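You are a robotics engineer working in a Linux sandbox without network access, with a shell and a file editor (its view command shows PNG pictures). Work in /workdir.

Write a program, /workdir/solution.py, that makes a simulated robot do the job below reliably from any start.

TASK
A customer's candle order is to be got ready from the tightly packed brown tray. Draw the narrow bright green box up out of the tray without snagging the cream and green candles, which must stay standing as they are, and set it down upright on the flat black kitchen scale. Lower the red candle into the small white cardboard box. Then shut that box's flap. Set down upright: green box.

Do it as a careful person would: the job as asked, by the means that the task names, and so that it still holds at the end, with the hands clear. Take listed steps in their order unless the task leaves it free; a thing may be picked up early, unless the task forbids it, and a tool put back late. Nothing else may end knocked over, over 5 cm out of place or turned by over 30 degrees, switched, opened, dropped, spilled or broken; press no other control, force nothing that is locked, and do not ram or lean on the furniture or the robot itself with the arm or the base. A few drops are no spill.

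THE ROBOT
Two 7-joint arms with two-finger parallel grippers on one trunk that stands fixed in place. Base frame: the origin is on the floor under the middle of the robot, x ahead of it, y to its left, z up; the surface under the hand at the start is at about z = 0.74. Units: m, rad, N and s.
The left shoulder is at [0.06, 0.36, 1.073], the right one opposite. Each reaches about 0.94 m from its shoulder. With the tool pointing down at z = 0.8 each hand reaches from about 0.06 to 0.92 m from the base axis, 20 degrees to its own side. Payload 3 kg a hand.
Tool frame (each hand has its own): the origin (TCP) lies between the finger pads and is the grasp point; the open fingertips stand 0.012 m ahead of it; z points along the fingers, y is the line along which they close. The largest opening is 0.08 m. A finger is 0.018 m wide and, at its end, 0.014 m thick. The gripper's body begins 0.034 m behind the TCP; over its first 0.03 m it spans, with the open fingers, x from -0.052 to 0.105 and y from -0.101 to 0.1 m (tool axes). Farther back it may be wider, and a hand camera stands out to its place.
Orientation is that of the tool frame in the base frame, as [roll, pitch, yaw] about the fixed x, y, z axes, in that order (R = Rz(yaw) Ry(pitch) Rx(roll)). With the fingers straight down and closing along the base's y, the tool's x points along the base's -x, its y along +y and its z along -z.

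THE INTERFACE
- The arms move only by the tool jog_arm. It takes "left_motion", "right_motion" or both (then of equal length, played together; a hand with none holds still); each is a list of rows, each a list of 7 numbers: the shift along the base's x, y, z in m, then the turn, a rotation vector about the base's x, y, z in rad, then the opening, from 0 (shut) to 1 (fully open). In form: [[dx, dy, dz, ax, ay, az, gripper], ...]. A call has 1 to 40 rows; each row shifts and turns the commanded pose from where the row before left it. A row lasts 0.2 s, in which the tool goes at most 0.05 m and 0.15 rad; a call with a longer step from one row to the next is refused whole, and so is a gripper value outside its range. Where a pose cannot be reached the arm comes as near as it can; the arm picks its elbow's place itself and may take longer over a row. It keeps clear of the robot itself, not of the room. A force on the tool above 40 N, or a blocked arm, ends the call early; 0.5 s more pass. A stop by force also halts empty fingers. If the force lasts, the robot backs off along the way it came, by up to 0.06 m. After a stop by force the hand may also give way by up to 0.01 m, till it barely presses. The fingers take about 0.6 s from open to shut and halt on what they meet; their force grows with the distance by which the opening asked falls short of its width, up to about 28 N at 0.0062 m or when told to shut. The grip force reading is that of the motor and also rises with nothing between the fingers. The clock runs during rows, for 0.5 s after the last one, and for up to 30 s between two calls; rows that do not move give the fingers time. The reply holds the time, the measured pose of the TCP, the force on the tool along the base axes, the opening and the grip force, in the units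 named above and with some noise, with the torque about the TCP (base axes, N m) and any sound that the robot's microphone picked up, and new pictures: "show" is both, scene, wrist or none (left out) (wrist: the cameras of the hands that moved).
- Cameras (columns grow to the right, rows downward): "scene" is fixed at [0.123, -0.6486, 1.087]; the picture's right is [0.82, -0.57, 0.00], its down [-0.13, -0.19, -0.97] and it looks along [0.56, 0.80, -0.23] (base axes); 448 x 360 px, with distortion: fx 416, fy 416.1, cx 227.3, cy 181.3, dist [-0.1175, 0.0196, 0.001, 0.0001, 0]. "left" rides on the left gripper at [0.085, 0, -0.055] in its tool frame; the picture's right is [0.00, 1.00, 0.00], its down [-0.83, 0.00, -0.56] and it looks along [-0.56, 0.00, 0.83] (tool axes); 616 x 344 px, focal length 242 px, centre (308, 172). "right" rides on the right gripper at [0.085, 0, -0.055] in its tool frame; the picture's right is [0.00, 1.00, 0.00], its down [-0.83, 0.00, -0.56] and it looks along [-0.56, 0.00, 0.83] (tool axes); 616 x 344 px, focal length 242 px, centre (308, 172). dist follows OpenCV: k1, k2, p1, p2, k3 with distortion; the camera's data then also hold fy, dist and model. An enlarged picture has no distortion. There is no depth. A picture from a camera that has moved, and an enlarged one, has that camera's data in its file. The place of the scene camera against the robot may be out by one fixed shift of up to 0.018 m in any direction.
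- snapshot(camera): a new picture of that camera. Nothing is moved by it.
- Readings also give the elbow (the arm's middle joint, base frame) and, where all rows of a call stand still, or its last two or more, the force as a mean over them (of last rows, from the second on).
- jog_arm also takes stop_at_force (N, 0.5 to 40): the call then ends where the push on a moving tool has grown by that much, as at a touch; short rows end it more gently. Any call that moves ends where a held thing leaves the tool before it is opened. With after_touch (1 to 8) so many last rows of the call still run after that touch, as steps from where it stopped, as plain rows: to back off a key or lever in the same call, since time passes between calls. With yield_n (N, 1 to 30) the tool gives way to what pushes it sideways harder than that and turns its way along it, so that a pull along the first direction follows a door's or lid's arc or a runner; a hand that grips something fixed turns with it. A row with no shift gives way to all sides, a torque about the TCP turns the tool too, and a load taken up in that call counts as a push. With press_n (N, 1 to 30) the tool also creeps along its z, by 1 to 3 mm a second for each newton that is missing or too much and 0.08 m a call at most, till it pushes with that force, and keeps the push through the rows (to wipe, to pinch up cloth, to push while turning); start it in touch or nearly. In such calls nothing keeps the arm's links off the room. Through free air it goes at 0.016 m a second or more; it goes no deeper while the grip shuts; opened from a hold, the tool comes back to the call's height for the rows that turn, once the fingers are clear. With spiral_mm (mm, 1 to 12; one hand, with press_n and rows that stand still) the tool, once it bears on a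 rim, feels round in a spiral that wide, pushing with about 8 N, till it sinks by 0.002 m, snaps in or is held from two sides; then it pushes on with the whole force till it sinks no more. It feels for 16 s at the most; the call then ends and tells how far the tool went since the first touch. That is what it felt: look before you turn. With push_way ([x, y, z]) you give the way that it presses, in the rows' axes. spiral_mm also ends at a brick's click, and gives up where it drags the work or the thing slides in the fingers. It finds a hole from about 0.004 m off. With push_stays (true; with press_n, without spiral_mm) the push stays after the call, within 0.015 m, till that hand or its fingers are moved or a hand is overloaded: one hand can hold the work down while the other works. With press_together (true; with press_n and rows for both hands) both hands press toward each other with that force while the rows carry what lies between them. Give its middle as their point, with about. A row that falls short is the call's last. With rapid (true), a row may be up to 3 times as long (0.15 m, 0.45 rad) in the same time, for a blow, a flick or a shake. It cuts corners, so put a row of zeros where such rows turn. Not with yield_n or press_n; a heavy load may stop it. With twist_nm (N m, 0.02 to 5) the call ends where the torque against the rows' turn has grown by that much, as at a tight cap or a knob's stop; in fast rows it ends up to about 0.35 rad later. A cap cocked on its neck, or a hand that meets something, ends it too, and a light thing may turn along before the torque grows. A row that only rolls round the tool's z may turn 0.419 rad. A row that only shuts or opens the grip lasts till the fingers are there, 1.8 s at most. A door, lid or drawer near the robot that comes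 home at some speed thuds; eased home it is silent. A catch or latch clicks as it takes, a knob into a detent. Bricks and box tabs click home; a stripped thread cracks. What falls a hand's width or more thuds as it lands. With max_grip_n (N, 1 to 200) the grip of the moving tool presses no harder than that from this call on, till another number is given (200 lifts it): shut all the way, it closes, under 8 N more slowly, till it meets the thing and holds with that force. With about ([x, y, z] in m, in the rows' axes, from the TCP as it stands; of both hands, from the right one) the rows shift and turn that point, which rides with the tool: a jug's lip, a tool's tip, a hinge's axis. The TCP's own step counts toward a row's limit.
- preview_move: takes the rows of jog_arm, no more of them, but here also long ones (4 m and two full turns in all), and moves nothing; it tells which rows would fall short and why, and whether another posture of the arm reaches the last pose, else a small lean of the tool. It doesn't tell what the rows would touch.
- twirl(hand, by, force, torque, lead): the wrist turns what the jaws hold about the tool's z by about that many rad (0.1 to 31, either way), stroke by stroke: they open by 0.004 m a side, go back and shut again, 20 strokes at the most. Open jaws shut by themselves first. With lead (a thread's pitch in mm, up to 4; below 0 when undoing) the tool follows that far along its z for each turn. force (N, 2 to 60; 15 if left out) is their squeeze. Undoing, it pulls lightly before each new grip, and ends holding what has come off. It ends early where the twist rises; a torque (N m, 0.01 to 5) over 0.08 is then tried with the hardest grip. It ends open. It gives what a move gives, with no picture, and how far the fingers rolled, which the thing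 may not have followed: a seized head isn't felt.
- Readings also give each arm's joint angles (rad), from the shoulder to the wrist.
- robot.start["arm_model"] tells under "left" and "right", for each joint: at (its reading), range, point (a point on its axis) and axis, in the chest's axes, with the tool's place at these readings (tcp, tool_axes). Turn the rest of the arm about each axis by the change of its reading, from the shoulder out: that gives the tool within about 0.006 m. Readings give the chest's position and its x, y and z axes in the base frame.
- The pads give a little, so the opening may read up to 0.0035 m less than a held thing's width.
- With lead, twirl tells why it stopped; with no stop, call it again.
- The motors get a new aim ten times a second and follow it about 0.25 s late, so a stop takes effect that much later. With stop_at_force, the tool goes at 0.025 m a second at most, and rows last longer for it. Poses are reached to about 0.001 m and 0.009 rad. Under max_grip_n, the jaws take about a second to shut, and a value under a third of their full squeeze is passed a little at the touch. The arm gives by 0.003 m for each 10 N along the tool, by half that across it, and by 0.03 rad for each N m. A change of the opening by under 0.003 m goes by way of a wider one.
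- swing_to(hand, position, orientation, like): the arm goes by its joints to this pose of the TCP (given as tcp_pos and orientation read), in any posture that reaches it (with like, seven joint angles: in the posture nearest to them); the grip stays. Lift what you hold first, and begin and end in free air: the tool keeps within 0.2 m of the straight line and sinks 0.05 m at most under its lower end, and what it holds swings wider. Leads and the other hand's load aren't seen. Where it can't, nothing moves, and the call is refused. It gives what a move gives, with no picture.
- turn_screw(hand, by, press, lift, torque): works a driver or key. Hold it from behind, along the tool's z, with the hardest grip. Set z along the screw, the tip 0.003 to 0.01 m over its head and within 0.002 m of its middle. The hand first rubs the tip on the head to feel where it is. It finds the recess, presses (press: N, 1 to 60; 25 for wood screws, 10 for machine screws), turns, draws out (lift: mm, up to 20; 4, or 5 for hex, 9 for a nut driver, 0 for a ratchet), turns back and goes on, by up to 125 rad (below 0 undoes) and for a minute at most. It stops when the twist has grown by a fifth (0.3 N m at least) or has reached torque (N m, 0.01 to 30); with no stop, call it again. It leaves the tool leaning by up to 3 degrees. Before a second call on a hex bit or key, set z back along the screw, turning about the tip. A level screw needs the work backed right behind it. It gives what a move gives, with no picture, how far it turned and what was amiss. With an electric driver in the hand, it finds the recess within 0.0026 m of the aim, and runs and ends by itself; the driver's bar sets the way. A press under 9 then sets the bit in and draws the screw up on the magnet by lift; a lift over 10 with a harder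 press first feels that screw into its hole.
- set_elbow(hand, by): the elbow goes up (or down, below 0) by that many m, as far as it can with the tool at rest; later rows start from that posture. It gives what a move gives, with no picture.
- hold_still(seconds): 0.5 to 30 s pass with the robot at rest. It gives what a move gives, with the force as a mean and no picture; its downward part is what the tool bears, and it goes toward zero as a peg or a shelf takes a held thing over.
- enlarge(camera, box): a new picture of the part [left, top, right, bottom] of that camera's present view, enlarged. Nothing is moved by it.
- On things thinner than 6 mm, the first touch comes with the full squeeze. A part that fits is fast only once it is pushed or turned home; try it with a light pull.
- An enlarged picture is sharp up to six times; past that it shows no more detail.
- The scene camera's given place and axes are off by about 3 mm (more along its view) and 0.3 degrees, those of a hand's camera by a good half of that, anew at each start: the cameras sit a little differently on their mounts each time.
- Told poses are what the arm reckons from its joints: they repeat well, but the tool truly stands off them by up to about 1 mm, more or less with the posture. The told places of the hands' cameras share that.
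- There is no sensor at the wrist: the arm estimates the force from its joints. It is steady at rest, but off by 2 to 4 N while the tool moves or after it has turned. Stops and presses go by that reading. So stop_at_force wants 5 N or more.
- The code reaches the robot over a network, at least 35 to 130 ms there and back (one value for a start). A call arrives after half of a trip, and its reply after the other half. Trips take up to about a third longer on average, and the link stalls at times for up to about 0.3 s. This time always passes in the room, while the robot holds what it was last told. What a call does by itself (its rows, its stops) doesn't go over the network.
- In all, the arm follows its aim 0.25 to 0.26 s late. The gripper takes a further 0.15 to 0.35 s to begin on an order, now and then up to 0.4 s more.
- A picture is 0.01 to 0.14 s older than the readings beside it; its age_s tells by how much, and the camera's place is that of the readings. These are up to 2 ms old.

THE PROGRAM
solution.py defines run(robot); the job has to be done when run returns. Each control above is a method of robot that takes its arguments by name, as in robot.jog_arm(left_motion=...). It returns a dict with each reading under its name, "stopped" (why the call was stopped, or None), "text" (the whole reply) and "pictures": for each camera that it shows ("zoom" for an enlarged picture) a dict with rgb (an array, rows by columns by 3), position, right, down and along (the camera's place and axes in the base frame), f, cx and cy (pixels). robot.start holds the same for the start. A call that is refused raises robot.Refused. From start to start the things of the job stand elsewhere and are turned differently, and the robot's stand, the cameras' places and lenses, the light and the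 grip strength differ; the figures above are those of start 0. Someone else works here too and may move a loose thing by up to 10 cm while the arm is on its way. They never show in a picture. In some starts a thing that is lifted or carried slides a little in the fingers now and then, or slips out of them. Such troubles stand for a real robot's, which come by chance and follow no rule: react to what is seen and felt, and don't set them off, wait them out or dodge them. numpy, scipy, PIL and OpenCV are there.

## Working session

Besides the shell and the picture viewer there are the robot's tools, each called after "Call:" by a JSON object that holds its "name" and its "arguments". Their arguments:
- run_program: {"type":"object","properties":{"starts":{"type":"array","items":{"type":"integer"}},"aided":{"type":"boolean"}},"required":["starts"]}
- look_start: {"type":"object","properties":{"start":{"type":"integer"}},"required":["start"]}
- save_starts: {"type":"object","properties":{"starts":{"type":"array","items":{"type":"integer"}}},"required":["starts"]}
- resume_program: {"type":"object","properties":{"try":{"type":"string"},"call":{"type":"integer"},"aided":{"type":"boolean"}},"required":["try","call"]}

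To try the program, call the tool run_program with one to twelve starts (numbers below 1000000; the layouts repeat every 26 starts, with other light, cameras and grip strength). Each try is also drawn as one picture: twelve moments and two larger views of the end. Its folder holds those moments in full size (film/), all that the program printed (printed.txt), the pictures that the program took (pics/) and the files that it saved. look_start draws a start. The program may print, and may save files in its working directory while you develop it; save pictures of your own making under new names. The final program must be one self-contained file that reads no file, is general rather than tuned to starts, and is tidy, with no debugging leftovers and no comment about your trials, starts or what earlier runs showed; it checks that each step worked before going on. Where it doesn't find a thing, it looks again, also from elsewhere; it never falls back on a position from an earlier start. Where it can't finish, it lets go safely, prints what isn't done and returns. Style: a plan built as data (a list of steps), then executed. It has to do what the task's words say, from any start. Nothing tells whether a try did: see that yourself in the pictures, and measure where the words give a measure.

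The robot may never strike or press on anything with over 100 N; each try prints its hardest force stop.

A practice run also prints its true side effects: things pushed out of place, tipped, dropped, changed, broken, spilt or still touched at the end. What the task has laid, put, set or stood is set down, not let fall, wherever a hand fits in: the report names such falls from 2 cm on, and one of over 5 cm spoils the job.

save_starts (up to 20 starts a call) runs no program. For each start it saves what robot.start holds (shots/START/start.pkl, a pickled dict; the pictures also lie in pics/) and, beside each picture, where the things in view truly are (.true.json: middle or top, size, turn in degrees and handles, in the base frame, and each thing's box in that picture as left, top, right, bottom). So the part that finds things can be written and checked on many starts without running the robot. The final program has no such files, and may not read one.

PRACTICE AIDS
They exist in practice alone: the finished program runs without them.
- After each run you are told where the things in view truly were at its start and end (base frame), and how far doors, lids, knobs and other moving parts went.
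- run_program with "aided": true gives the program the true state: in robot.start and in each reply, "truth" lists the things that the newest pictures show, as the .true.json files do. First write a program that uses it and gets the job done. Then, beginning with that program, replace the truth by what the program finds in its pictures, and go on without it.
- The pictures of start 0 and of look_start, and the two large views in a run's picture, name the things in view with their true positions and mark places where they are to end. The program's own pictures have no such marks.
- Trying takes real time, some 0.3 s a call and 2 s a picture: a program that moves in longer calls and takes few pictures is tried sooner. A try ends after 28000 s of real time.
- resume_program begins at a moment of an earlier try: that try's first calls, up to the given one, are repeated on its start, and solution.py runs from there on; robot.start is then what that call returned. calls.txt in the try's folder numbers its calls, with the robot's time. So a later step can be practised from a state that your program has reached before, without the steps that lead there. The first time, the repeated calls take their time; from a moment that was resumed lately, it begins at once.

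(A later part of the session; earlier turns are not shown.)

View /workdir/view/ends.png

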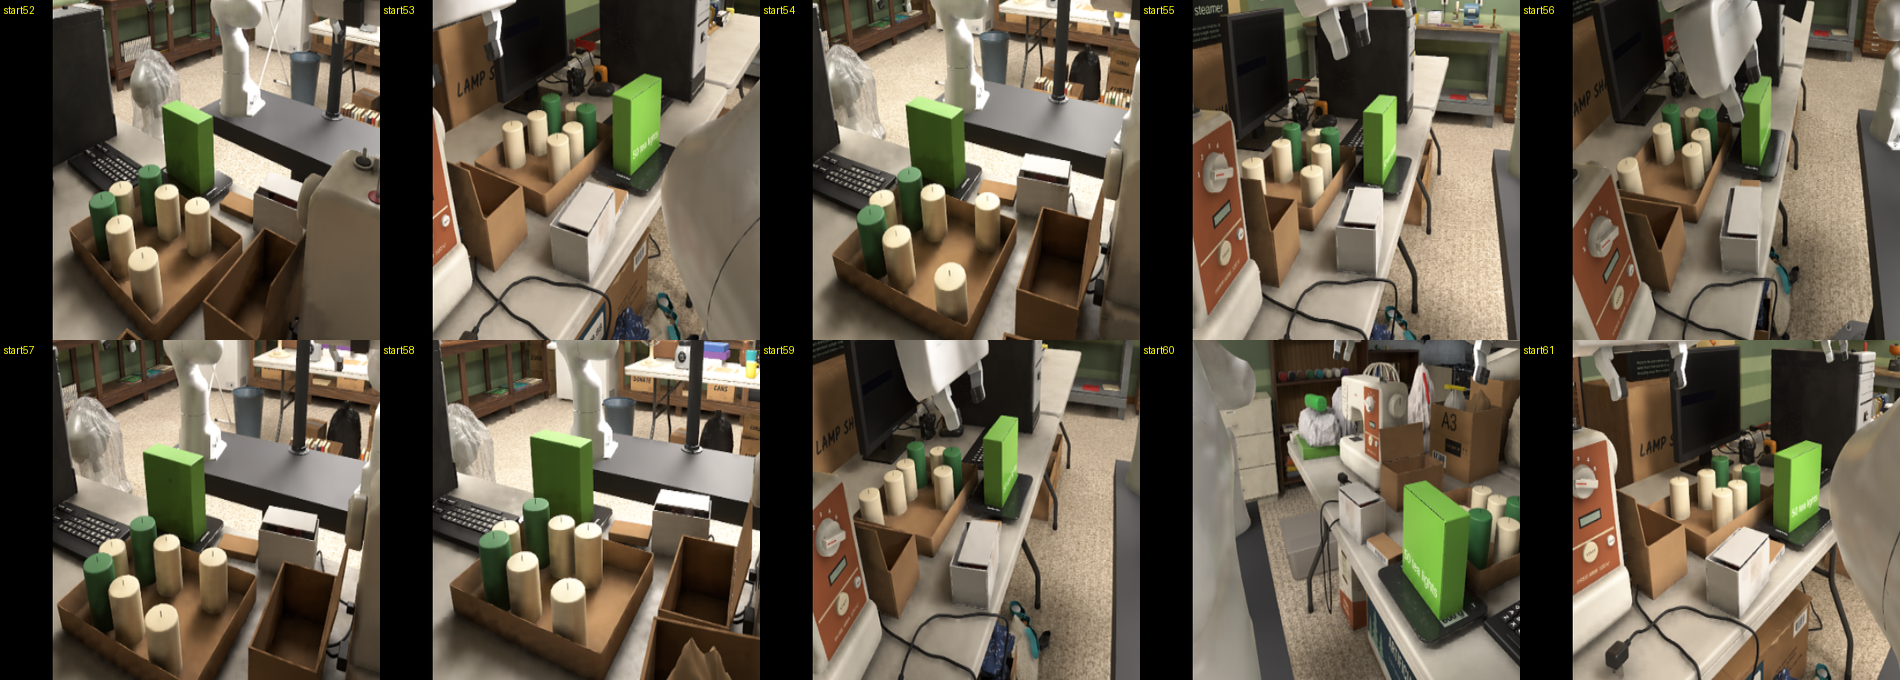

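Call:
{"name": "run_program", "arguments": {"starts": [62,63,64,65,66,67,68,69]}}

```text
start 62: the program ran to its end; ended at 222 s after 133 calls; force stops 0; side effects: none; picture: runs/018_start62/film.png
truly, at the start (base frame, m): box of tea lights middle [0.76, -0.09, 0.826], turned -90.0 degrees; kitchen scale middle [0.53, -0.2, 0.749], turned 0.0 degrees; red pillar candle middle [0.76, 0.035, 0.779], turned -90.0 degrees; small white box front flap middle [0.45, 0.109, 0.864], turned to 92.0 degrees (shut 0.0, open 150.0); cream pillar candle middle [0.669, -0.016, 0.789], turned -160.0 degrees; cream pillar candle middle [0.828, -0.04, 0.789], turned -90.0 degrees; sewing machine bobbin winder middle [0.69, 0.362, 1.043], slid to 0.0 (shut 0.0, open 0.012); sewing machine hand wheel middle [0.715, 0.291, 0.98], turned to -0.0 degrees (shut 0.0, open 360.0); sewing machine stitch dial middle [0.637, 0.373, 0.98], turned to 0.0 degrees (shut 0.0, open 144.0); sewing machine reverse button middle [0.647, 0.331, 0.875], slid to -0.0 (shut 0.0, open 0.003); small brown carton left flap middle [0.727, 0.275, 0.885], turned to 100.1 degrees (shut 0.0, open 150.0); sewing machine start and stop button middle [0.644, 0.376, 0.875], slid to -0.0 (shut 0.0, open 0.003); sewing machine power switch middle [0.672, 0.295, 0.825], slid to 0.0 (shut 0.0, open 0.014); sewing machine middle [0.694, 0.496, 0.908], turned -86.0 degrees; green pillar candle middle [0.692, -0.174, 0.799], turned -90.0 degrees; small brown carton middle [0.732, 0.211, 0.79], turned -86.0 degrees
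truly, at the end (base frame, m): box of tea lights middle [0.532, -0.207, 0.84], turned -92.0 degrees; kitchen scale middle [0.53, -0.2, 0.749], turned 0.0 degrees; red pillar candle middle [0.498, 0.117, 0.778], turned 114.0 degrees; small white box front flap middle [0.487, 0.114, 0.832], turned to -0.0 degrees (shut 0.0, open 150.0); cream pillar candle middle [0.669, -0.016, 0.789], turned -160.0 degrees; cream pillar candle middle [0.828, -0.04, 0.789], turned -90.0 degrees; sewing machine stitch dial middle [0.637, 0.373, 0.98], turned to 0.0 degrees (shut 0.0, open 144.0); sewing machine bobbin winder middle [0.69, 0.362, 1.043], slid to 0.0 (shut 0.0, open 0.012); sewing machine hand wheel middle [0.715, 0.291, 0.98], turned to -0.0 degrees (shut 0.0, open 360.0); sewing machine start and stop button middle [0.644, 0.376, 0.875], slid to -0.0 (shut 0.0, open 0.003); small brown carton left flap middle [0.727, 0.275, 0.885], turned to 100.1 degrees (shut 0.0, open 150.0); sewing machine plug middle [0.533, 0.403, 0.761], turned 20.0 degrees; kitchen scale tare button middle [0.585, -0.286, 0.759], slid to -0.0 (shut 0.0, open 0.002); sewing machine middle [0.694, 0.496, 0.908], turned -86.0 degrees; keyboard Z key middle [0.623, -0.342, 0.759], slid to -0.0 (shut 0.0, open 0.003); keyboard X key middle [0.623, -0.361, 0.759], slid to -0.0 (shut 0.0, open 0.003)
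truly, parts that move: small white box front flap turns from 0 (shut) to 150 (open) degrees: 92 at the start, -0 to 92 on the way, -0 at the end; sewing machine bobbin winder slides from 0 (shut) to 12 (open) mm: 0 at the start, 0 to 0 on the way, 0 at the end; sewing machine hand wheel turns from 0 (shut) to 360 (open) degrees: -0 at the start, -0 to -0 on the way, -0 at the end; sewing machine stitch dial turns from 0 (shut) to 144 (open) degrees: 0 at the start, 0 to 0 on the way, 0 at the end; sewing machine reverse button slides from 0 (shut) to 3 (open) mm: -0 at the start, -0 to -0 on the way, -0 at the end; small brown carton left flap turns from 0 (shut) to 150 (open) degrees: 100.1 at the start, 100.1 to 100.1 on the way, 100.1 at the end; sewing machine start and stop button slides from 0 (shut) to 3 (open) mm: -0 at the start, -0 to -0 on the way, -0 at the end; sewing machine power switch slides from 0 (shut) to 14 (open) mm: 0 at the start, 0 to 0 on the way, 0 at the end
lift the red candle: the red candle has slipped out of the fingers
lift the red candle: the red candle has slid in the fingers
lift the red candle: the red candle has slid in the fingers
done: the green box stands on the scale, the red candle is in the white box, its flap is shut

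start 63: the program ran to its end; ended at 122 s after 76 calls; force stops 0; side effects: none; picture: runs/018_start63/film.png
truly, at the start (base frame, m): box of tea lights middle [0.81, -0.04, 0.826], turned -90.0 degrees; kitchen scale middle [0.58, -0.15, 0.749], turned 0.0 degrees; red pillar candle middle [0.81, 0.085, 0.779], turned -90.0 degrees; small white box inside top [0.545, 0.165, 0.743], turned -82.0 degrees; small white box front flap middle [0.5, 0.159, 0.864], turned to 92.0 degrees (shut 0.0, open 150.0); cream pillar candle middle [0.716, 0.032, 0.789], turned -152.0 degrees; cream pillar candle middle [0.9, 0.04, 0.789], turned -134.0 degrees; sewing machine stitch dial middle [0.687, 0.423, 0.98], turned to 0.0 degrees (shut 0.0, open 144.0); sewing machine winder spindle middle [0.74, 0.404, 1.046], turned to -0.0 degrees (shut 0.0, open 360.0); sewing machine bobbin winder middle [0.74, 0.412, 1.043], slid to 0.0 (shut 0.0, open 0.012); sewing machine hand wheel middle [0.765, 0.341, 0.98], turned to -0.0 degrees (shut 0.0, open 360.0); sewing machine reverse button middle [0.697, 0.381, 0.875], slid to -0.0 (shut 0.0, open 0.003); sewing machine start and stop button middle [0.694, 0.426, 0.875], slid to -0.0 (shut 0.0, open 0.003); small brown carton left flap middle [0.777, 0.325, 0.885], turned to 100.1 degrees (shut 0.0, open 150.0); sewing machine power switch middle [0.722, 0.345, 0.825], slid to 0.0 (shut 0.0, open 0.014); sewing machine middle [0.744, 0.546, 0.908], turned -86.0 degrees
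truly, at the end (base frame, m): box of tea lights middle [0.582, -0.146, 0.84], turned -92.0 degrees; kitchen scale middle [0.58, -0.15, 0.749], turned 0.0 degrees; red pillar candle middle [0.547, 0.165, 0.778], turned 106.0 degrees; small white box front flap middle [0.537, 0.164, 0.832], turned to -0.0 degrees (shut 0.0, open 150.0); cream pillar candle middle [0.716, 0.032, 0.789], turned -152.0 degrees; cream pillar candle middle [0.9, 0.04, 0.789], turned -134.0 degrees; sewing machine stitch dial middle [0.687, 0.423, 0.98], turned to 0.0 degrees (shut 0.0, open 144.0); sewing machine winder spindle middle [0.74, 0.404, 1.046], turned to -0.0 degrees (shut 0.0, open 360.0); sewing machine bobbin winder middle [0.74, 0.412, 1.043], slid to 0.0 (shut 0.0, open 0.012); sewing machine hand wheel middle [0.765, 0.341, 0.98], turned to -0.0 degrees (shut 0.0, open 360.0); sewing machine reverse button middle [0.697, 0.381, 0.875], slid to -0.0 (shut 0.0, open 0.003); sewing machine start and stop button middle [0.694, 0.426, 0.875], slid to -0.0 (shut 0.0, open 0.003); computer tower disc tray middle [0.626, -0.665, 1.064], slid to 0.0 (shut 0.0, open 0.14); small white box middle [0.545, 0.165, 0.782], turned -82.0 degrees; computer tower power button middle [0.567, -0.666, 0.92], slid to -0.0 (shut 0.0, open 0.003); sewing machine plug middle [0.583, 0.453, 0.761], turned 20.0 degrees
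truly, parts that move: small white box front flap turns from 0 (shut) to 150 (open) degrees: 92 at the start, -0 to 92 on the way, -0 at the end; sewing machine stitch dial turns from 0 (shut) to 144 (open) degrees: 0 at the start, 0 to 0 on the way, 0 at the end; sewing machine winder spindle turns from 0 (shut) to 360 (open) degrees: -0 at the start, -0 to -0 on the way, -0 at the end; sewing machine bobbin winder slides from 0 (shut) to 12 (open) mm: 0 at the start, 0 to 0 on the way, 0 at the end; sewing machine hand wheel turns from 0 (shut) to 360 (open) degrees: -0 at the start, -0 to -0 on the way, -0 at the end; sewing machine reverse button slides from 0 (shut) to 3 (open) mm: -0 at the start, -0 to -0 on the way, -0 at the end; sewing machine start and stop button slides from 0 (shut) to 3 (open) mm: -0 at the start, -0 to -0 on the way, -0 at the end; small brown carton left flap turns from 0 (shut) to 150 (open) degrees: 100.1 at the start, 100.1 to 100.1 on the way, 100.1 at the end
done: the green box stands on the scale, the red candle is in the white box, its flap is shut

start 64: the program ran to its end; ended at 128 s after 76 calls; force stops 0; side effects: none; picture: runs/018_start64/film.png
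truly, at the start (base frame, m): box of tea lights middle [0.71, -0.04, 0.826], turned -90.0 degrees; kitchen scale middle [0.48, -0.15, 0.749], turned 0.0 degrees; red pillar candle middle [0.71, 0.085, 0.779], turned -90.0 degrees; small white box inside top [0.445, 0.165, 0.743], turned -82.0 degrees; small white box front flap middle [0.4, 0.159, 0.864], turned to 92.0 degrees (shut 0.0, open 150.0); cream pillar candle middle [0.624, 0.023, 0.789], turned -73.0 degrees; cream pillar candle middle [0.802, 0.037, 0.789], turned 179.0 degrees; sewing machine stitch dial middle [0.587, 0.423, 0.98], turned to 0.0 degrees (shut 0.0, open 144.0); sewing machine hand wheel middle [0.665, 0.341, 0.98], turned to -0.0 degrees (shut 0.0, open 360.0); sewing machine reverse button middle [0.597, 0.381, 0.875], slid to -0.0 (shut 0.0, open 0.003); sewing machine start and stop button middle [0.594, 0.426, 0.875], slid to -0.0 (shut 0.0, open 0.003); small brown carton left flap middle [0.677, 0.325, 0.885], turned to 100.1 degrees (shut 0.0, open 150.0); sewing machine power switch middle [0.622, 0.345, 0.825], slid to 0.0 (shut 0.0, open 0.014); green pillar candle middle [0.642, -0.124, 0.799], turned -90.0 degrees; small white box middle [0.445, 0.165, 0.782], turned -82.0 degrees; cream pillar candle middle [0.71, -0.157, 0.789], turned -90.0 degrees
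truly, at the end (base frame, m): box of tea lights middle [0.484, -0.153, 0.84], turned -92.0 degrees; kitchen scale middle [0.48, -0.15, 0.749], turned 0.0 degrees; red pillar candle middle [0.447, 0.167, 0.778], turned 100.0 degrees; small white box front flap middle [0.437, 0.164, 0.832], turned to -0.0 degrees (shut 0.0, open 150.0); cream pillar candle middle [0.624, 0.023, 0.789], turned -73.0 degrees; cream pillar candle middle [0.802, 0.037, 0.789], turned 179.0 degrees; sewing machine stitch dial middle [0.587, 0.423, 0.98], turned to 0.0 degrees (shut 0.0, open 144.0); sewing machine hand wheel middle [0.665, 0.341, 0.98], turned to -0.0 degrees (shut 0.0, open 360.0); sewing machine reverse button middle [0.597, 0.381, 0.875], slid to -0.0 (shut 0.0, open 0.003); sewing machine start and stop button middle [0.594, 0.426, 0.875], slid to -0.0 (shut 0.0, open 0.003); small brown carton left flap middle [0.677, 0.325, 0.885], turned to 100.1 degrees (shut 0.0, open 150.0); computer tower disc tray middle [0.526, -0.665, 1.064], slid to 0.0 (shut 0.0, open 0.14); sewing machine power switch middle [0.622, 0.345, 0.825], slid to 0.0 (shut 0.0, open 0.014); small white box middle [0.445, 0.165, 0.782], turned -82.0 degrees; keyboard space bar middle [0.553, -0.373, 0.759], slid to -0.0 (shut 0.0, open 0.003); keyboard C key middle [0.573, -0.33, 0.759], slid to -0.0 (shut 0.0, open 0.003)
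truly, parts that move: small white box front flap turns from 0 (shut) to 150 (open) degrees: 92 at the start, -0 to 92 on the way, -0 at the end; sewing machine stitch dial turns from 0 (shut) to 144 (open) degrees: 0 at the start, 0 to 0 on the way, 0 at the end; sewing machine hand wheel turns from 0 (shut) to 360 (open) degrees: -0 at the start, -0 to -0 on the way, -0 at the end; sewing machine reverse button slides from 0 (shut) to 3 (open) mm: -0 at the start, -0 to -0 on the way, -0 at the end; sewing machine start and stop button slides from 0 (shut) to 3 (open) mm: -0 at the start, -0 to -0 on the way, -0 at the end; small brown carton left flap turns from 0 (shut) to 150 (open) degrees: 100.1 at the start, 100.1 to 100.1 on the way, 100.1 at the end; sewing machine power switch slides from 0 (shut) to 14 (open) mm: 0 at the start, 0 to 0 on the way, 0 at the end; keyboard 1 key slides from 0 (shut) to 3 (open) mm: -0 at the start, -0 to -0 on the way, -0 at the end
done: the green box stands on the scale, the red candle is in the white box, its flap is shut

start 65: the program ran to its end; ended at 127 s after 76 calls; force stops 0; side effects: none; picture: runs/018_start65/film.png
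truly, at the start (base frame, m): box of tea lights middle [0.71, -0.04, 0.826], turned -90.0 degrees; kitchen scale middle [0.48, -0.15, 0.749], turned 0.0 degrees; red pillar candle middle [0.71, 0.085, 0.779], turned -90.0 degrees; small white box inside top [0.445, 0.165, 0.743], turned -82.0 degrees; small white box front flap middle [0.4, 0.159, 0.864], turned to 92.0 degrees (shut 0.0, open 150.0); cream pillar candle middle [0.642, 0.01, 0.789], turned -90.0 degrees; cream pillar candle middle [0.795, 0.033, 0.789], turned -89.0 degrees; sewing machine winder spindle middle [0.64, 0.404, 1.046], turned to -0.0 degrees (shut 0.0, open 360.0); sewing machine bobbin winder middle [0.64, 0.412, 1.043], slid to 0.0 (shut 0.0, open 0.012); sewing machine stitch dial middle [0.587, 0.423, 0.98], turned to 0.0 degrees (shut 0.0, open 144.0); sewing machine hand wheel middle [0.665, 0.341, 0.98], turned to -0.0 degrees (shut 0.0, open 360.0); sewing machine start and stop button middle [0.594, 0.426, 0.875], slid to -0.0 (shut 0.0, open 0.003); sewing machine reverse button middle [0.597, 0.381, 0.875], slid to -0.0 (shut 0.0, open 0.003); green pillar candle middle [0.642, -0.124, 0.799], turned -90.0 degrees; small brown carton left flap middle [0.677, 0.325, 0.885], turned to 100.1 degrees (shut 0.0, open 150.0); cream pillar candle middle [0.642, -0.057, 0.789], turned -90.0 degrees
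truly, at the end (base frame, m): box of tea lights middle [0.483, -0.157, 0.84], turned -91.0 degrees; kitchen scale middle [0.48, -0.15, 0.749], turned 0.0 degrees; red pillar candle middle [0.448, 0.168, 0.778], turned 90.0 degrees; small white box front flap middle [0.437, 0.164, 0.832], turned to -0.0 degrees (shut 0.0, open 150.0); cream pillar candle middle [0.642, 0.01, 0.789], turned -90.0 degrees; cream pillar candle middle [0.795, 0.033, 0.789], turned -89.0 degrees; sewing machine winder spindle middle [0.64, 0.404, 1.046], turned to -0.0 degrees (shut 0.0, open 360.0); sewing machine stitch dial middle [0.587, 0.423, 0.98], turned to 0.0 degrees (shut 0.0, open 144.0); sewing machine bobbin winder middle [0.64, 0.412, 1.043], slid to 0.0 (shut 0.0, open 0.012); sewing machine reverse button middle [0.597, 0.381, 0.875], slid to -0.0 (shut 0.0, open 0.003); sewing machine start and stop button middle [0.594, 0.426, 0.875], slid to -0.0 (shut 0.0, open 0.003); small brown carton left flap middle [0.677, 0.325, 0.885], turned to 100.1 degrees (shut 0.0, open 150.0); computer tower disc tray middle [0.526, -0.665, 1.064], slid to 0.0 (shut 0.0, open 0.14); small white box middle [0.445, 0.165, 0.782], turned -82.0 degrees; keyboard space bar middle [0.553, -0.373, 0.759], slid to -0.0 (shut 0.0, open 0.003); keyboard C key middle [0.573, -0.33, 0.759], slid to -0.0 (shut 0.0, open 0.003)
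truly, parts that move: small white box front flap turns from 0 (shut) to 150 (open) degrees: 92 at the start, -0 to 92 on the way, -0 at the end; sewing machine winder spindle turns from 0 (shut) to 360 (open) degrees: -0 at the start, -0 to -0 on the way, -0 at the end; sewing machine bobbin winder slides from 0 (shut) to 12 (open) mm: 0 at the start, 0 to 0 on the way, 0 at the end; sewing machine stitch dial turns from 0 (shut) to 144 (open) degrees: 0 at the start, 0 to 0 on the way, 0 at the end; sewing machine hand wheel turns from 0 (shut) to 360 (open) degrees: -0 at the start, -0 to -0 on the way, -0 at the end; sewing machine start and stop button slides from 0 (shut) to 3 (open) mm: -0 at the start, -0 to -0 on the way, -0 at the end; sewing machine reverse button slides from 0 (shut) to 3 (open) mm: -0 at the start, -0 to -0 on the way, -0 at the end; small brown carton left flap turns from 0 (shut) to 150 (open) degrees: 100.1 at the start, 100.1 to 100.1 on the way, 100.1 at the end
done: the green box stands on the scale, the red candle is in the white box, its flap is shut

start 66: the program ran to its end; ended at 129 s after 76 calls; force stops 0; side effects: none; picture: runs/018_start66/film.png
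truly, at the start (base frame, m): box of tea lights middle [0.76, -0.04, 0.826], turned -90.0 degrees; kitchen scale middle [0.53, -0.15, 0.749], turned 0.0 degrees; red pillar candle middle [0.76, 0.085, 0.779], turned -90.0 degrees; small white box inside top [0.495, 0.165, 0.743], turned -82.0 degrees; small white box front flap middle [0.45, 0.159, 0.864], turned to 92.0 degrees (shut 0.0, open 150.0); cream pillar candle middle [0.667, 0.044, 0.789], turned 170.0 degrees; cream pillar candle middle [0.828, 0.01, 0.789], turned -90.0 degrees; sewing machine stitch dial middle [0.637, 0.423, 0.98], turned to 0.0 degrees (shut 0.0, open 144.0); sewing machine winder spindle middle [0.69, 0.404, 1.046], turned to -0.0 degrees (shut 0.0, open 360.0); sewing machine bobbin winder middle [0.69, 0.412, 1.043], slid to 0.0 (shut 0.0, open 0.012); sewing machine hand wheel middle [0.715, 0.341, 0.98], turned to -0.0 degrees (shut 0.0, open 360.0); sewing machine start and stop button middle [0.644, 0.426, 0.875], slid to -0.0 (shut 0.0, open 0.003); sewing machine reverse button middle [0.647, 0.381, 0.875], slid to -0.0 (shut 0.0, open 0.003); small brown carton left flap middle [0.727, 0.325, 0.885], turned to 100.1 degrees (shut 0.0, open 150.0); sewing machine middle [0.694, 0.546, 0.908], turned -86.0 degrees; sewing machine power switch middle [0.672, 0.345, 0.825], slid to 0.0 (shut 0.0, open 0.014)
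truly, at the end (base frame, m): box of tea lights middle [0.531, -0.152, 0.84], turned -93.0 degrees; kitchen scale middle [0.53, -0.15, 0.749], turned 0.0 degrees; red pillar candle middle [0.496, 0.167, 0.778], turned 114.0 degrees; small white box front flap middle [0.487, 0.164, 0.832], turned to -0.0 degrees (shut 0.0, open 150.0); cream pillar candle middle [0.667, 0.044, 0.789], turned 170.0 degrees; cream pillar candle middle [0.828, 0.01, 0.789], turned -90.0 degrees; sewing machine stitch dial middle [0.637, 0.423, 0.98], turned to 0.0 degrees (shut 0.0, open 144.0); sewing machine bobbin winder middle [0.69, 0.412, 1.043], slid to 0.0 (shut 0.0, open 0.012); sewing machine hand wheel middle [0.715, 0.341, 0.98], turned to -0.0 degrees (shut 0.0, open 360.0); sewing machine reverse button middle [0.647, 0.381, 0.875], slid to -0.0 (shut 0.0, open 0.003); sewing machine start and stop button middle [0.644, 0.426, 0.875], slid to -0.0 (shut 0.0, open 0.003); computer tower disc tray middle [0.576, -0.665, 1.064], slid to 0.0 (shut 0.0, open 0.14); small brown carton left flap middle [0.727, 0.325, 0.885], turned to 100.1 degrees (shut 0.0, open 150.0); small white box middle [0.495, 0.165, 0.782], turned -82.0 degrees; sewing machine power switch middle [0.672, 0.345, 0.825], slid to 0.0 (shut 0.0, open 0.014); keyboard space bar middle [0.603, -0.373, 0.759], slid to -0.0 (shut 0.0, open 0.003)
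truly, parts that move: small white box front flap turns from 0 (shut) to 150 (open) degrees: 92 at the start, -0 to 92 on the way, -0 at the end; sewing machine stitch dial turns from 0 (shut) to 144 (open) degrees: 0 at the start, 0 to 0 on the way, 0 at the end; sewing machine winder spindle turns from 0 (shut) to 360 (open) degrees: -0 at the start, -0 to -0 on the way, -0 at the end; sewing machine bobbin winder slides from 0 (shut) to 12 (open) mm: 0 at the start, 0 to 0 on the way, 0 at the end; sewing machine hand wheel turns from 0 (shut) to 360 (open) degrees: -0 at the start, -0 to -0 on the way, -0 at the end; sewing machine start and stop button slides from 0 (shut) to 3 (open) mm: -0 at the start, -0 to -0 on the way, -0 at the end; sewing machine reverse button slides from 0 (shut) to 3 (open) mm: -0 at the start, -0 to -0 on the way, -0 at the end; small brown carton left flap turns from 0 (shut) to 150 (open) degrees: 100.1 at the start, 100.1 to 100.1 on the way, 100.1 at the end
done: the green box stands on the scale, the red candle is in the white box, its flap is shut

start 67: the program ran to its end; ended at 126 s after 76 calls; force stops 0; side effects: none; picture: runs/018_start67/film.png
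truly, at the start (base frame, m): box of tea lights middle [0.76, -0.09, 0.826], turned -90.0 degrees; kitchen scale middle [0.53, -0.2, 0.749], turned 0.0 degrees; red pillar candle middle [0.76, 0.035, 0.779], turned -90.0 degrees; small white box inside top [0.495, 0.115, 0.743], turned -82.0 degrees; small white box front flap middle [0.45, 0.109, 0.864], turned to 92.0 degrees (shut 0.0, open 150.0); cream pillar candle middle [0.692, -0.04, 0.789], turned -90.0 degrees; cream pillar candle middle [0.856, 0.055, 0.789], turned -20.0 degrees; sewing machine stitch dial middle [0.637, 0.373, 0.98], turned to 0.0 degrees (shut 0.0, open 144.0); sewing machine winder spindle middle [0.69, 0.354, 1.046], turned to -0.0 degrees (shut 0.0, open 360.0); sewing machine bobbin winder middle [0.69, 0.362, 1.043], slid to 0.0 (shut 0.0, open 0.012); sewing machine hand wheel middle [0.715, 0.291, 0.98], turned to -0.0 degrees (shut 0.0, open 360.0); sewing machine reverse button middle [0.647, 0.331, 0.875], slid to -0.0 (shut 0.0, open 0.003); green pillar candle middle [0.692, -0.174, 0.799], turned -90.0 degrees; sewing machine start and stop button middle [0.644, 0.376, 0.875], slid to -0.0 (shut 0.0, open 0.003); cream pillar candle middle [0.692, -0.107, 0.789], turned -90.0 degrees; kitchen scale tare button middle [0.585, -0.286, 0.759], slid to -0.0 (shut 0.0, open 0.002)
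truly, at the end (base frame, m): box of tea lights middle [0.533, -0.191, 0.84], turned -94.0 degrees; kitchen scale middle [0.53, -0.2, 0.749], turned 0.0 degrees; red pillar candle middle [0.498, 0.116, 0.778], turned 90.0 degrees; small white box front flap middle [0.487, 0.114, 0.832], turned to -0.0 degrees (shut 0.0, open 150.0); cream pillar candle middle [0.692, -0.04, 0.789], turned -90.0 degrees; cream pillar candle middle [0.856, 0.055, 0.789], turned -20.0 degrees; sewing machine stitch dial middle [0.637, 0.373, 0.98], turned to 0.0 degrees (shut 0.0, open 144.0); sewing machine hand wheel middle [0.715, 0.291, 0.98], turned to -0.0 degrees (shut 0.0, open 360.0); sewing machine reverse button middle [0.647, 0.331, 0.875], slid to -0.0 (shut 0.0, open 0.003); sewing machine start and stop button middle [0.644, 0.376, 0.875], slid to -0.0 (shut 0.0, open 0.003); small brown carton left flap middle [0.727, 0.275, 0.885], turned to 100.1 degrees (shut 0.0, open 150.0); sewing machine power switch middle [0.672, 0.295, 0.825], slid to 0.0 (shut 0.0, open 0.014); sewing machine plug middle [0.533, 0.403, 0.761], turned 20.0 degrees; kitchen scale tare button middle [0.585, -0.286, 0.759], slid to -0.0 (shut 0.0, open 0.002); sewing machine middle [0.694, 0.496, 0.908], turned -86.0 degrees; keyboard Z key middle [0.623, -0.342, 0.759], slid to -0.0 (shut 0.0, open 0.003)
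truly, parts that move: small white box front flap turns from 0 (shut) to 150 (open) degrees: 92 at the start, -0 to 92.1 on the way, -0 at the end; sewing machine stitch dial turns from 0 (shut) to 144 (open) degrees: 0 at the start, 0 to 0 on the way, 0 at the end; sewing machine winder spindle turns from 0 (shut) to 360 (open) degrees: -0 at the start, -0 to -0 on the way, -0 at the end; sewing machine bobbin winder slides from 0 (shut) to 12 (open) mm: 0 at the start, 0 to 0 on the way, 0 at the end; sewing machine hand wheel turns from 0 (shut) to 360 (open) degrees: -0 at the start, -0 to -0 on the way, -0 at the end; sewing machine reverse button slides from 0 (shut) to 3 (open) mm: -0 at the start, -0 to -0 on the way, -0 at the end; sewing machine start and stop button slides from 0 (shut) to 3 (open) mm: -0 at the start, -0 to -0 on the way, -0 at the end; kitchen scale tare button slides from 0 (shut) to 2 (open) mm: -0 at the start, -0 to -0 on the way, -0 at the end
done: the green box stands on the scale, the red candle is in the white box, its flap is shut

start 68: the program ran to its end; ended at 122 s after 76 calls; force stops 0; side effects: none; picture: runs/018_start68/film.png
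truly, at the start (base frame, m): box of tea lights middle [0.71, -0.04, 0.826], turned -90.0 degrees; kitchen scale middle [0.48, -0.15, 0.749], turned 0.0 degrees; red pillar candle middle [0.71, 0.085, 0.779], turned -90.0 degrees; small white box inside top [0.445, 0.165, 0.743], turned -82.0 degrees; small white box front flap middle [0.4, 0.159, 0.864], turned to 92.0 degrees (shut 0.0, open 150.0); cream pillar candle middle [0.624, 0.052, 0.789], turned 75.0 degrees; cream pillar candle middle [0.805, 0.065, 0.789], turned 101.0 degrees; sewing machine winder spindle middle [0.64, 0.404, 1.046], turned to -0.0 degrees (shut 0.0, open 360.0); sewing machine bobbin winder middle [0.64, 0.412, 1.043], slid to 0.0 (shut 0.0, open 0.012); sewing machine stitch dial middle [0.587, 0.423, 0.98], turned to 0.0 degrees (shut 0.0, open 144.0); sewing machine hand wheel middle [0.665, 0.341, 0.98], turned to -0.0 degrees (shut 0.0, open 360.0); sewing machine reverse button middle [0.597, 0.381, 0.875], slid to -0.0 (shut 0.0, open 0.003); sewing machine start and stop button middle [0.594, 0.426, 0.875], slid to -0.0 (shut 0.0, open 0.003); small brown carton left flap middle [0.677, 0.325, 0.885], turned to 100.1 degrees (shut 0.0, open 150.0); sewing machine power switch middle [0.622, 0.345, 0.825], slid to 0.0 (shut 0.0, open 0.014); sewing machine middle [0.644, 0.546, 0.908], turned -86.0 degrees
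truly, at the end (base frame, m): box of tea lights middle [0.484, -0.149, 0.84], turned -92.0 degrees; kitchen scale middle [0.48, -0.15, 0.749], turned 0.0 degrees; red pillar candle middle [0.448, 0.166, 0.778], turned 117.0 degrees; small white box front flap middle [0.437, 0.164, 0.832], turned to -0.0 degrees (shut 0.0, open 150.0); cream pillar candle middle [0.624, 0.052, 0.789], turned 75.0 degrees; cream pillar candle middle [0.805, 0.065, 0.789], turned 101.0 degrees; sewing machine winder spindle middle [0.64, 0.404, 1.046], turned to -0.0 degrees (shut 0.0, open 360.0); sewing machine stitch dial middle [0.587, 0.423, 0.98], turned to 0.0 degrees (shut 0.0, open 144.0); sewing machine bobbin winder middle [0.64, 0.412, 1.043], slid to 0.0 (shut 0.0, open 0.012); sewing machine reverse button middle [0.597, 0.381, 0.875], slid to -0.0 (shut 0.0, open 0.003); sewing machine start and stop button middle [0.594, 0.426, 0.875], slid to -0.0 (shut 0.0, open 0.003); small brown carton left flap middle [0.677, 0.325, 0.885], turned to 100.1 degrees (shut 0.0, open 150.0); computer tower disc tray middle [0.526, -0.665, 1.064], slid to 0.0 (shut 0.0, open 0.14); small white box middle [0.445, 0.165, 0.782], turned -82.0 degrees; keyboard space bar middle [0.553, -0.373, 0.759], slid to -0.0 (shut 0.0, open 0.003); keyboard C key middle [0.573, -0.33, 0.759], slid to -0.0 (shut 0.0, open 0.003)
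truly, parts that move: small white box front flap turns from 0 (shut) to 150 (open) degrees: 92 at the start, -0 to 92 on the way, -0 at the end; sewing machine winder spindle turns from 0 (shut) to 360 (open) degrees: -0 at the start, -0 to -0 on the way, -0 at the end; sewing machine bobbin winder slides from 0 (shut) to 12 (open) mm: 0 at the start, 0 to 0 on the way, 0 at the end; sewing machine stitch dial turns from 0 (shut) to 144 (open) degrees: 0 at the start, 0 to 0 on the way, 0 at the end; sewing machine hand wheel turns from 0 (shut) to 360 (open) degrees: -0 at the start, -0 to -0 on the way, -0 at the end; sewing machine reverse button slides from 0 (shut) to 3 (open) mm: -0 at the start, -0 to -0 on the way, -0 at the end; sewing machine start and stop button slides from 0 (shut) to 3 (open) mm: -0 at the start, -0 to -0 on the way, -0 at the end; small brown carton left flap turns from 0 (shut) to 150 (open) degrees: 100.1 at the start, 100.1 to 100.1 on the way, 100.1 at the end
done: the green box stands on the scale, the red candle is in the white box, its flap is shut

start 69: the program ran to its end; ended at 128 s after 76 calls; force stops 0; side effects: none; picture: runs/018_start69/film.png
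truly, at the start (base frame, m): box of tea lights middle [0.76, -0.14, 0.826], turned -90.0 degrees; kitchen scale middle [0.53, -0.25, 0.749], turned 0.0 degrees; red pillar candle middle [0.76, -0.015, 0.779], turned -90.0 degrees; small white box front flap middle [0.45, 0.059, 0.864], turned to 92.0 degrees (shut 0.0, open 150.0); cream pillar candle middle [0.665, -0.072, 0.789], turned -11.0 degrees; cream pillar candle middle [0.854, -0.078, 0.789], turned -169.0 degrees; sewing machine winder spindle middle [0.69, 0.304, 1.046], turned to -0.0 degrees (shut 0.0, open 360.0); sewing machine bobbin winder middle [0.69, 0.312, 1.043], slid to 0.0 (shut 0.0, open 0.012); sewing machine stitch dial middle [0.637, 0.323, 0.98], turned to 0.0 degrees (shut 0.0, open 144.0); sewing machine hand wheel middle [0.715, 0.241, 0.98], turned to -0.0 degrees (shut 0.0, open 360.0); sewing machine reverse button middle [0.647, 0.281, 0.875], slid to -0.0 (shut 0.0, open 0.003); sewing machine start and stop button middle [0.644, 0.326, 0.875], slid to -0.0 (shut 0.0, open 0.003); small brown carton left flap middle [0.727, 0.225, 0.885], turned to 100.1 degrees (shut 0.0, open 150.0); sewing machine power switch middle [0.672, 0.245, 0.825], slid to 0.0 (shut 0.0, open 0.014); sewing machine middle [0.694, 0.446, 0.908], turned -86.0 degrees; green pillar candle middle [0.692, -0.224, 0.799], turned -90.0 degrees
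truly, at the end (base frame, m): box of tea lights middle [0.534, -0.25, 0.84], turned -93.0 degrees; kitchen scale middle [0.53, -0.25, 0.749], turned 0.0 degrees; red pillar candle middle [0.498, 0.064, 0.778], turned 104.0 degrees; small white box front flap middle [0.487, 0.064, 0.832], turned to -0.0 degrees (shut 0.0, open 150.0); cream pillar candle middle [0.665, -0.072, 0.789], turned -11.0 degrees; cream pillar candle middle [0.854, -0.078, 0.789], turned -169.0 degrees; sewing machine stitch dial middle [0.637, 0.323, 0.98], turned to 0.0 degrees (shut 0.0, open 144.0); sewing machine bobbin winder middle [0.69, 0.312, 1.043], slid to 0.0 (shut 0.0, open 0.012); sewing machine hand wheel middle [0.715, 0.241, 0.98], turned to -0.0 degrees (shut 0.0, open 360.0); sewing machine start and stop button middle [0.644, 0.326, 0.875], slid to -0.0 (shut 0.0, open 0.003); sewing machine plug middle [0.533, 0.353, 0.761], turned 20.0 degrees; sewing machine middle [0.694, 0.446, 0.908], turned -86.0 degrees; small brown carton left flap middle [0.727, 0.225, 0.885], turned to 100.1 degrees (shut 0.0, open 150.0); kitchen scale tare button middle [0.585, -0.336, 0.759], slid to -0.0 (shut 0.0, open 0.002); keyboard Z key middle [0.623, -0.392, 0.759], slid to -0.0 (shut 0.0, open 0.003); keyboard X key middle [0.623, -0.411, 0.759], slid to -0.0 (shut 0.0, open 0.003)
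truly, parts that move: small white box front flap turns from 0 (shut) to 150 (open) degrees: 92 at the start, -0 to 92 on the way, -0 at the end; sewing machine winder spindle turns from 0 (shut) to 360 (open) degrees: -0 at the start, -0 to -0 on the way, -0 at the end; sewing machine bobbin winder slides from 0 (shut) to 12 (open) mm: 0 at the start, 0 to 0 on the way, 0 at the end; sewing machine stitch dial turns from 0 (shut) to 144 (open) degrees: 0 at the start, 0 to 0 on the way, 0 at the end; sewing machine hand wheel turns from 0 (shut) to 360 (open) degrees: -0 at the start, -0 to -0 on the way, -0 at the end; sewing machine reverse button slides from 0 (shut) to 3 (open) mm: -0 at the start, -0 to -0 on the way, -0 at the end; sewing machine start and stop button slides from 0 (shut) to 3 (open) mm: -0 at the start, -0 to -0 on the way, -0 at the end; small brown carton left flap turns from 0 (shut) to 150 (open) degrees: 100.1 at the start, 100.1 to 100.1 on the way, 100.1 at the end
done: the green box stands on the scale, the red candle is in the white box, its flap is shut
```

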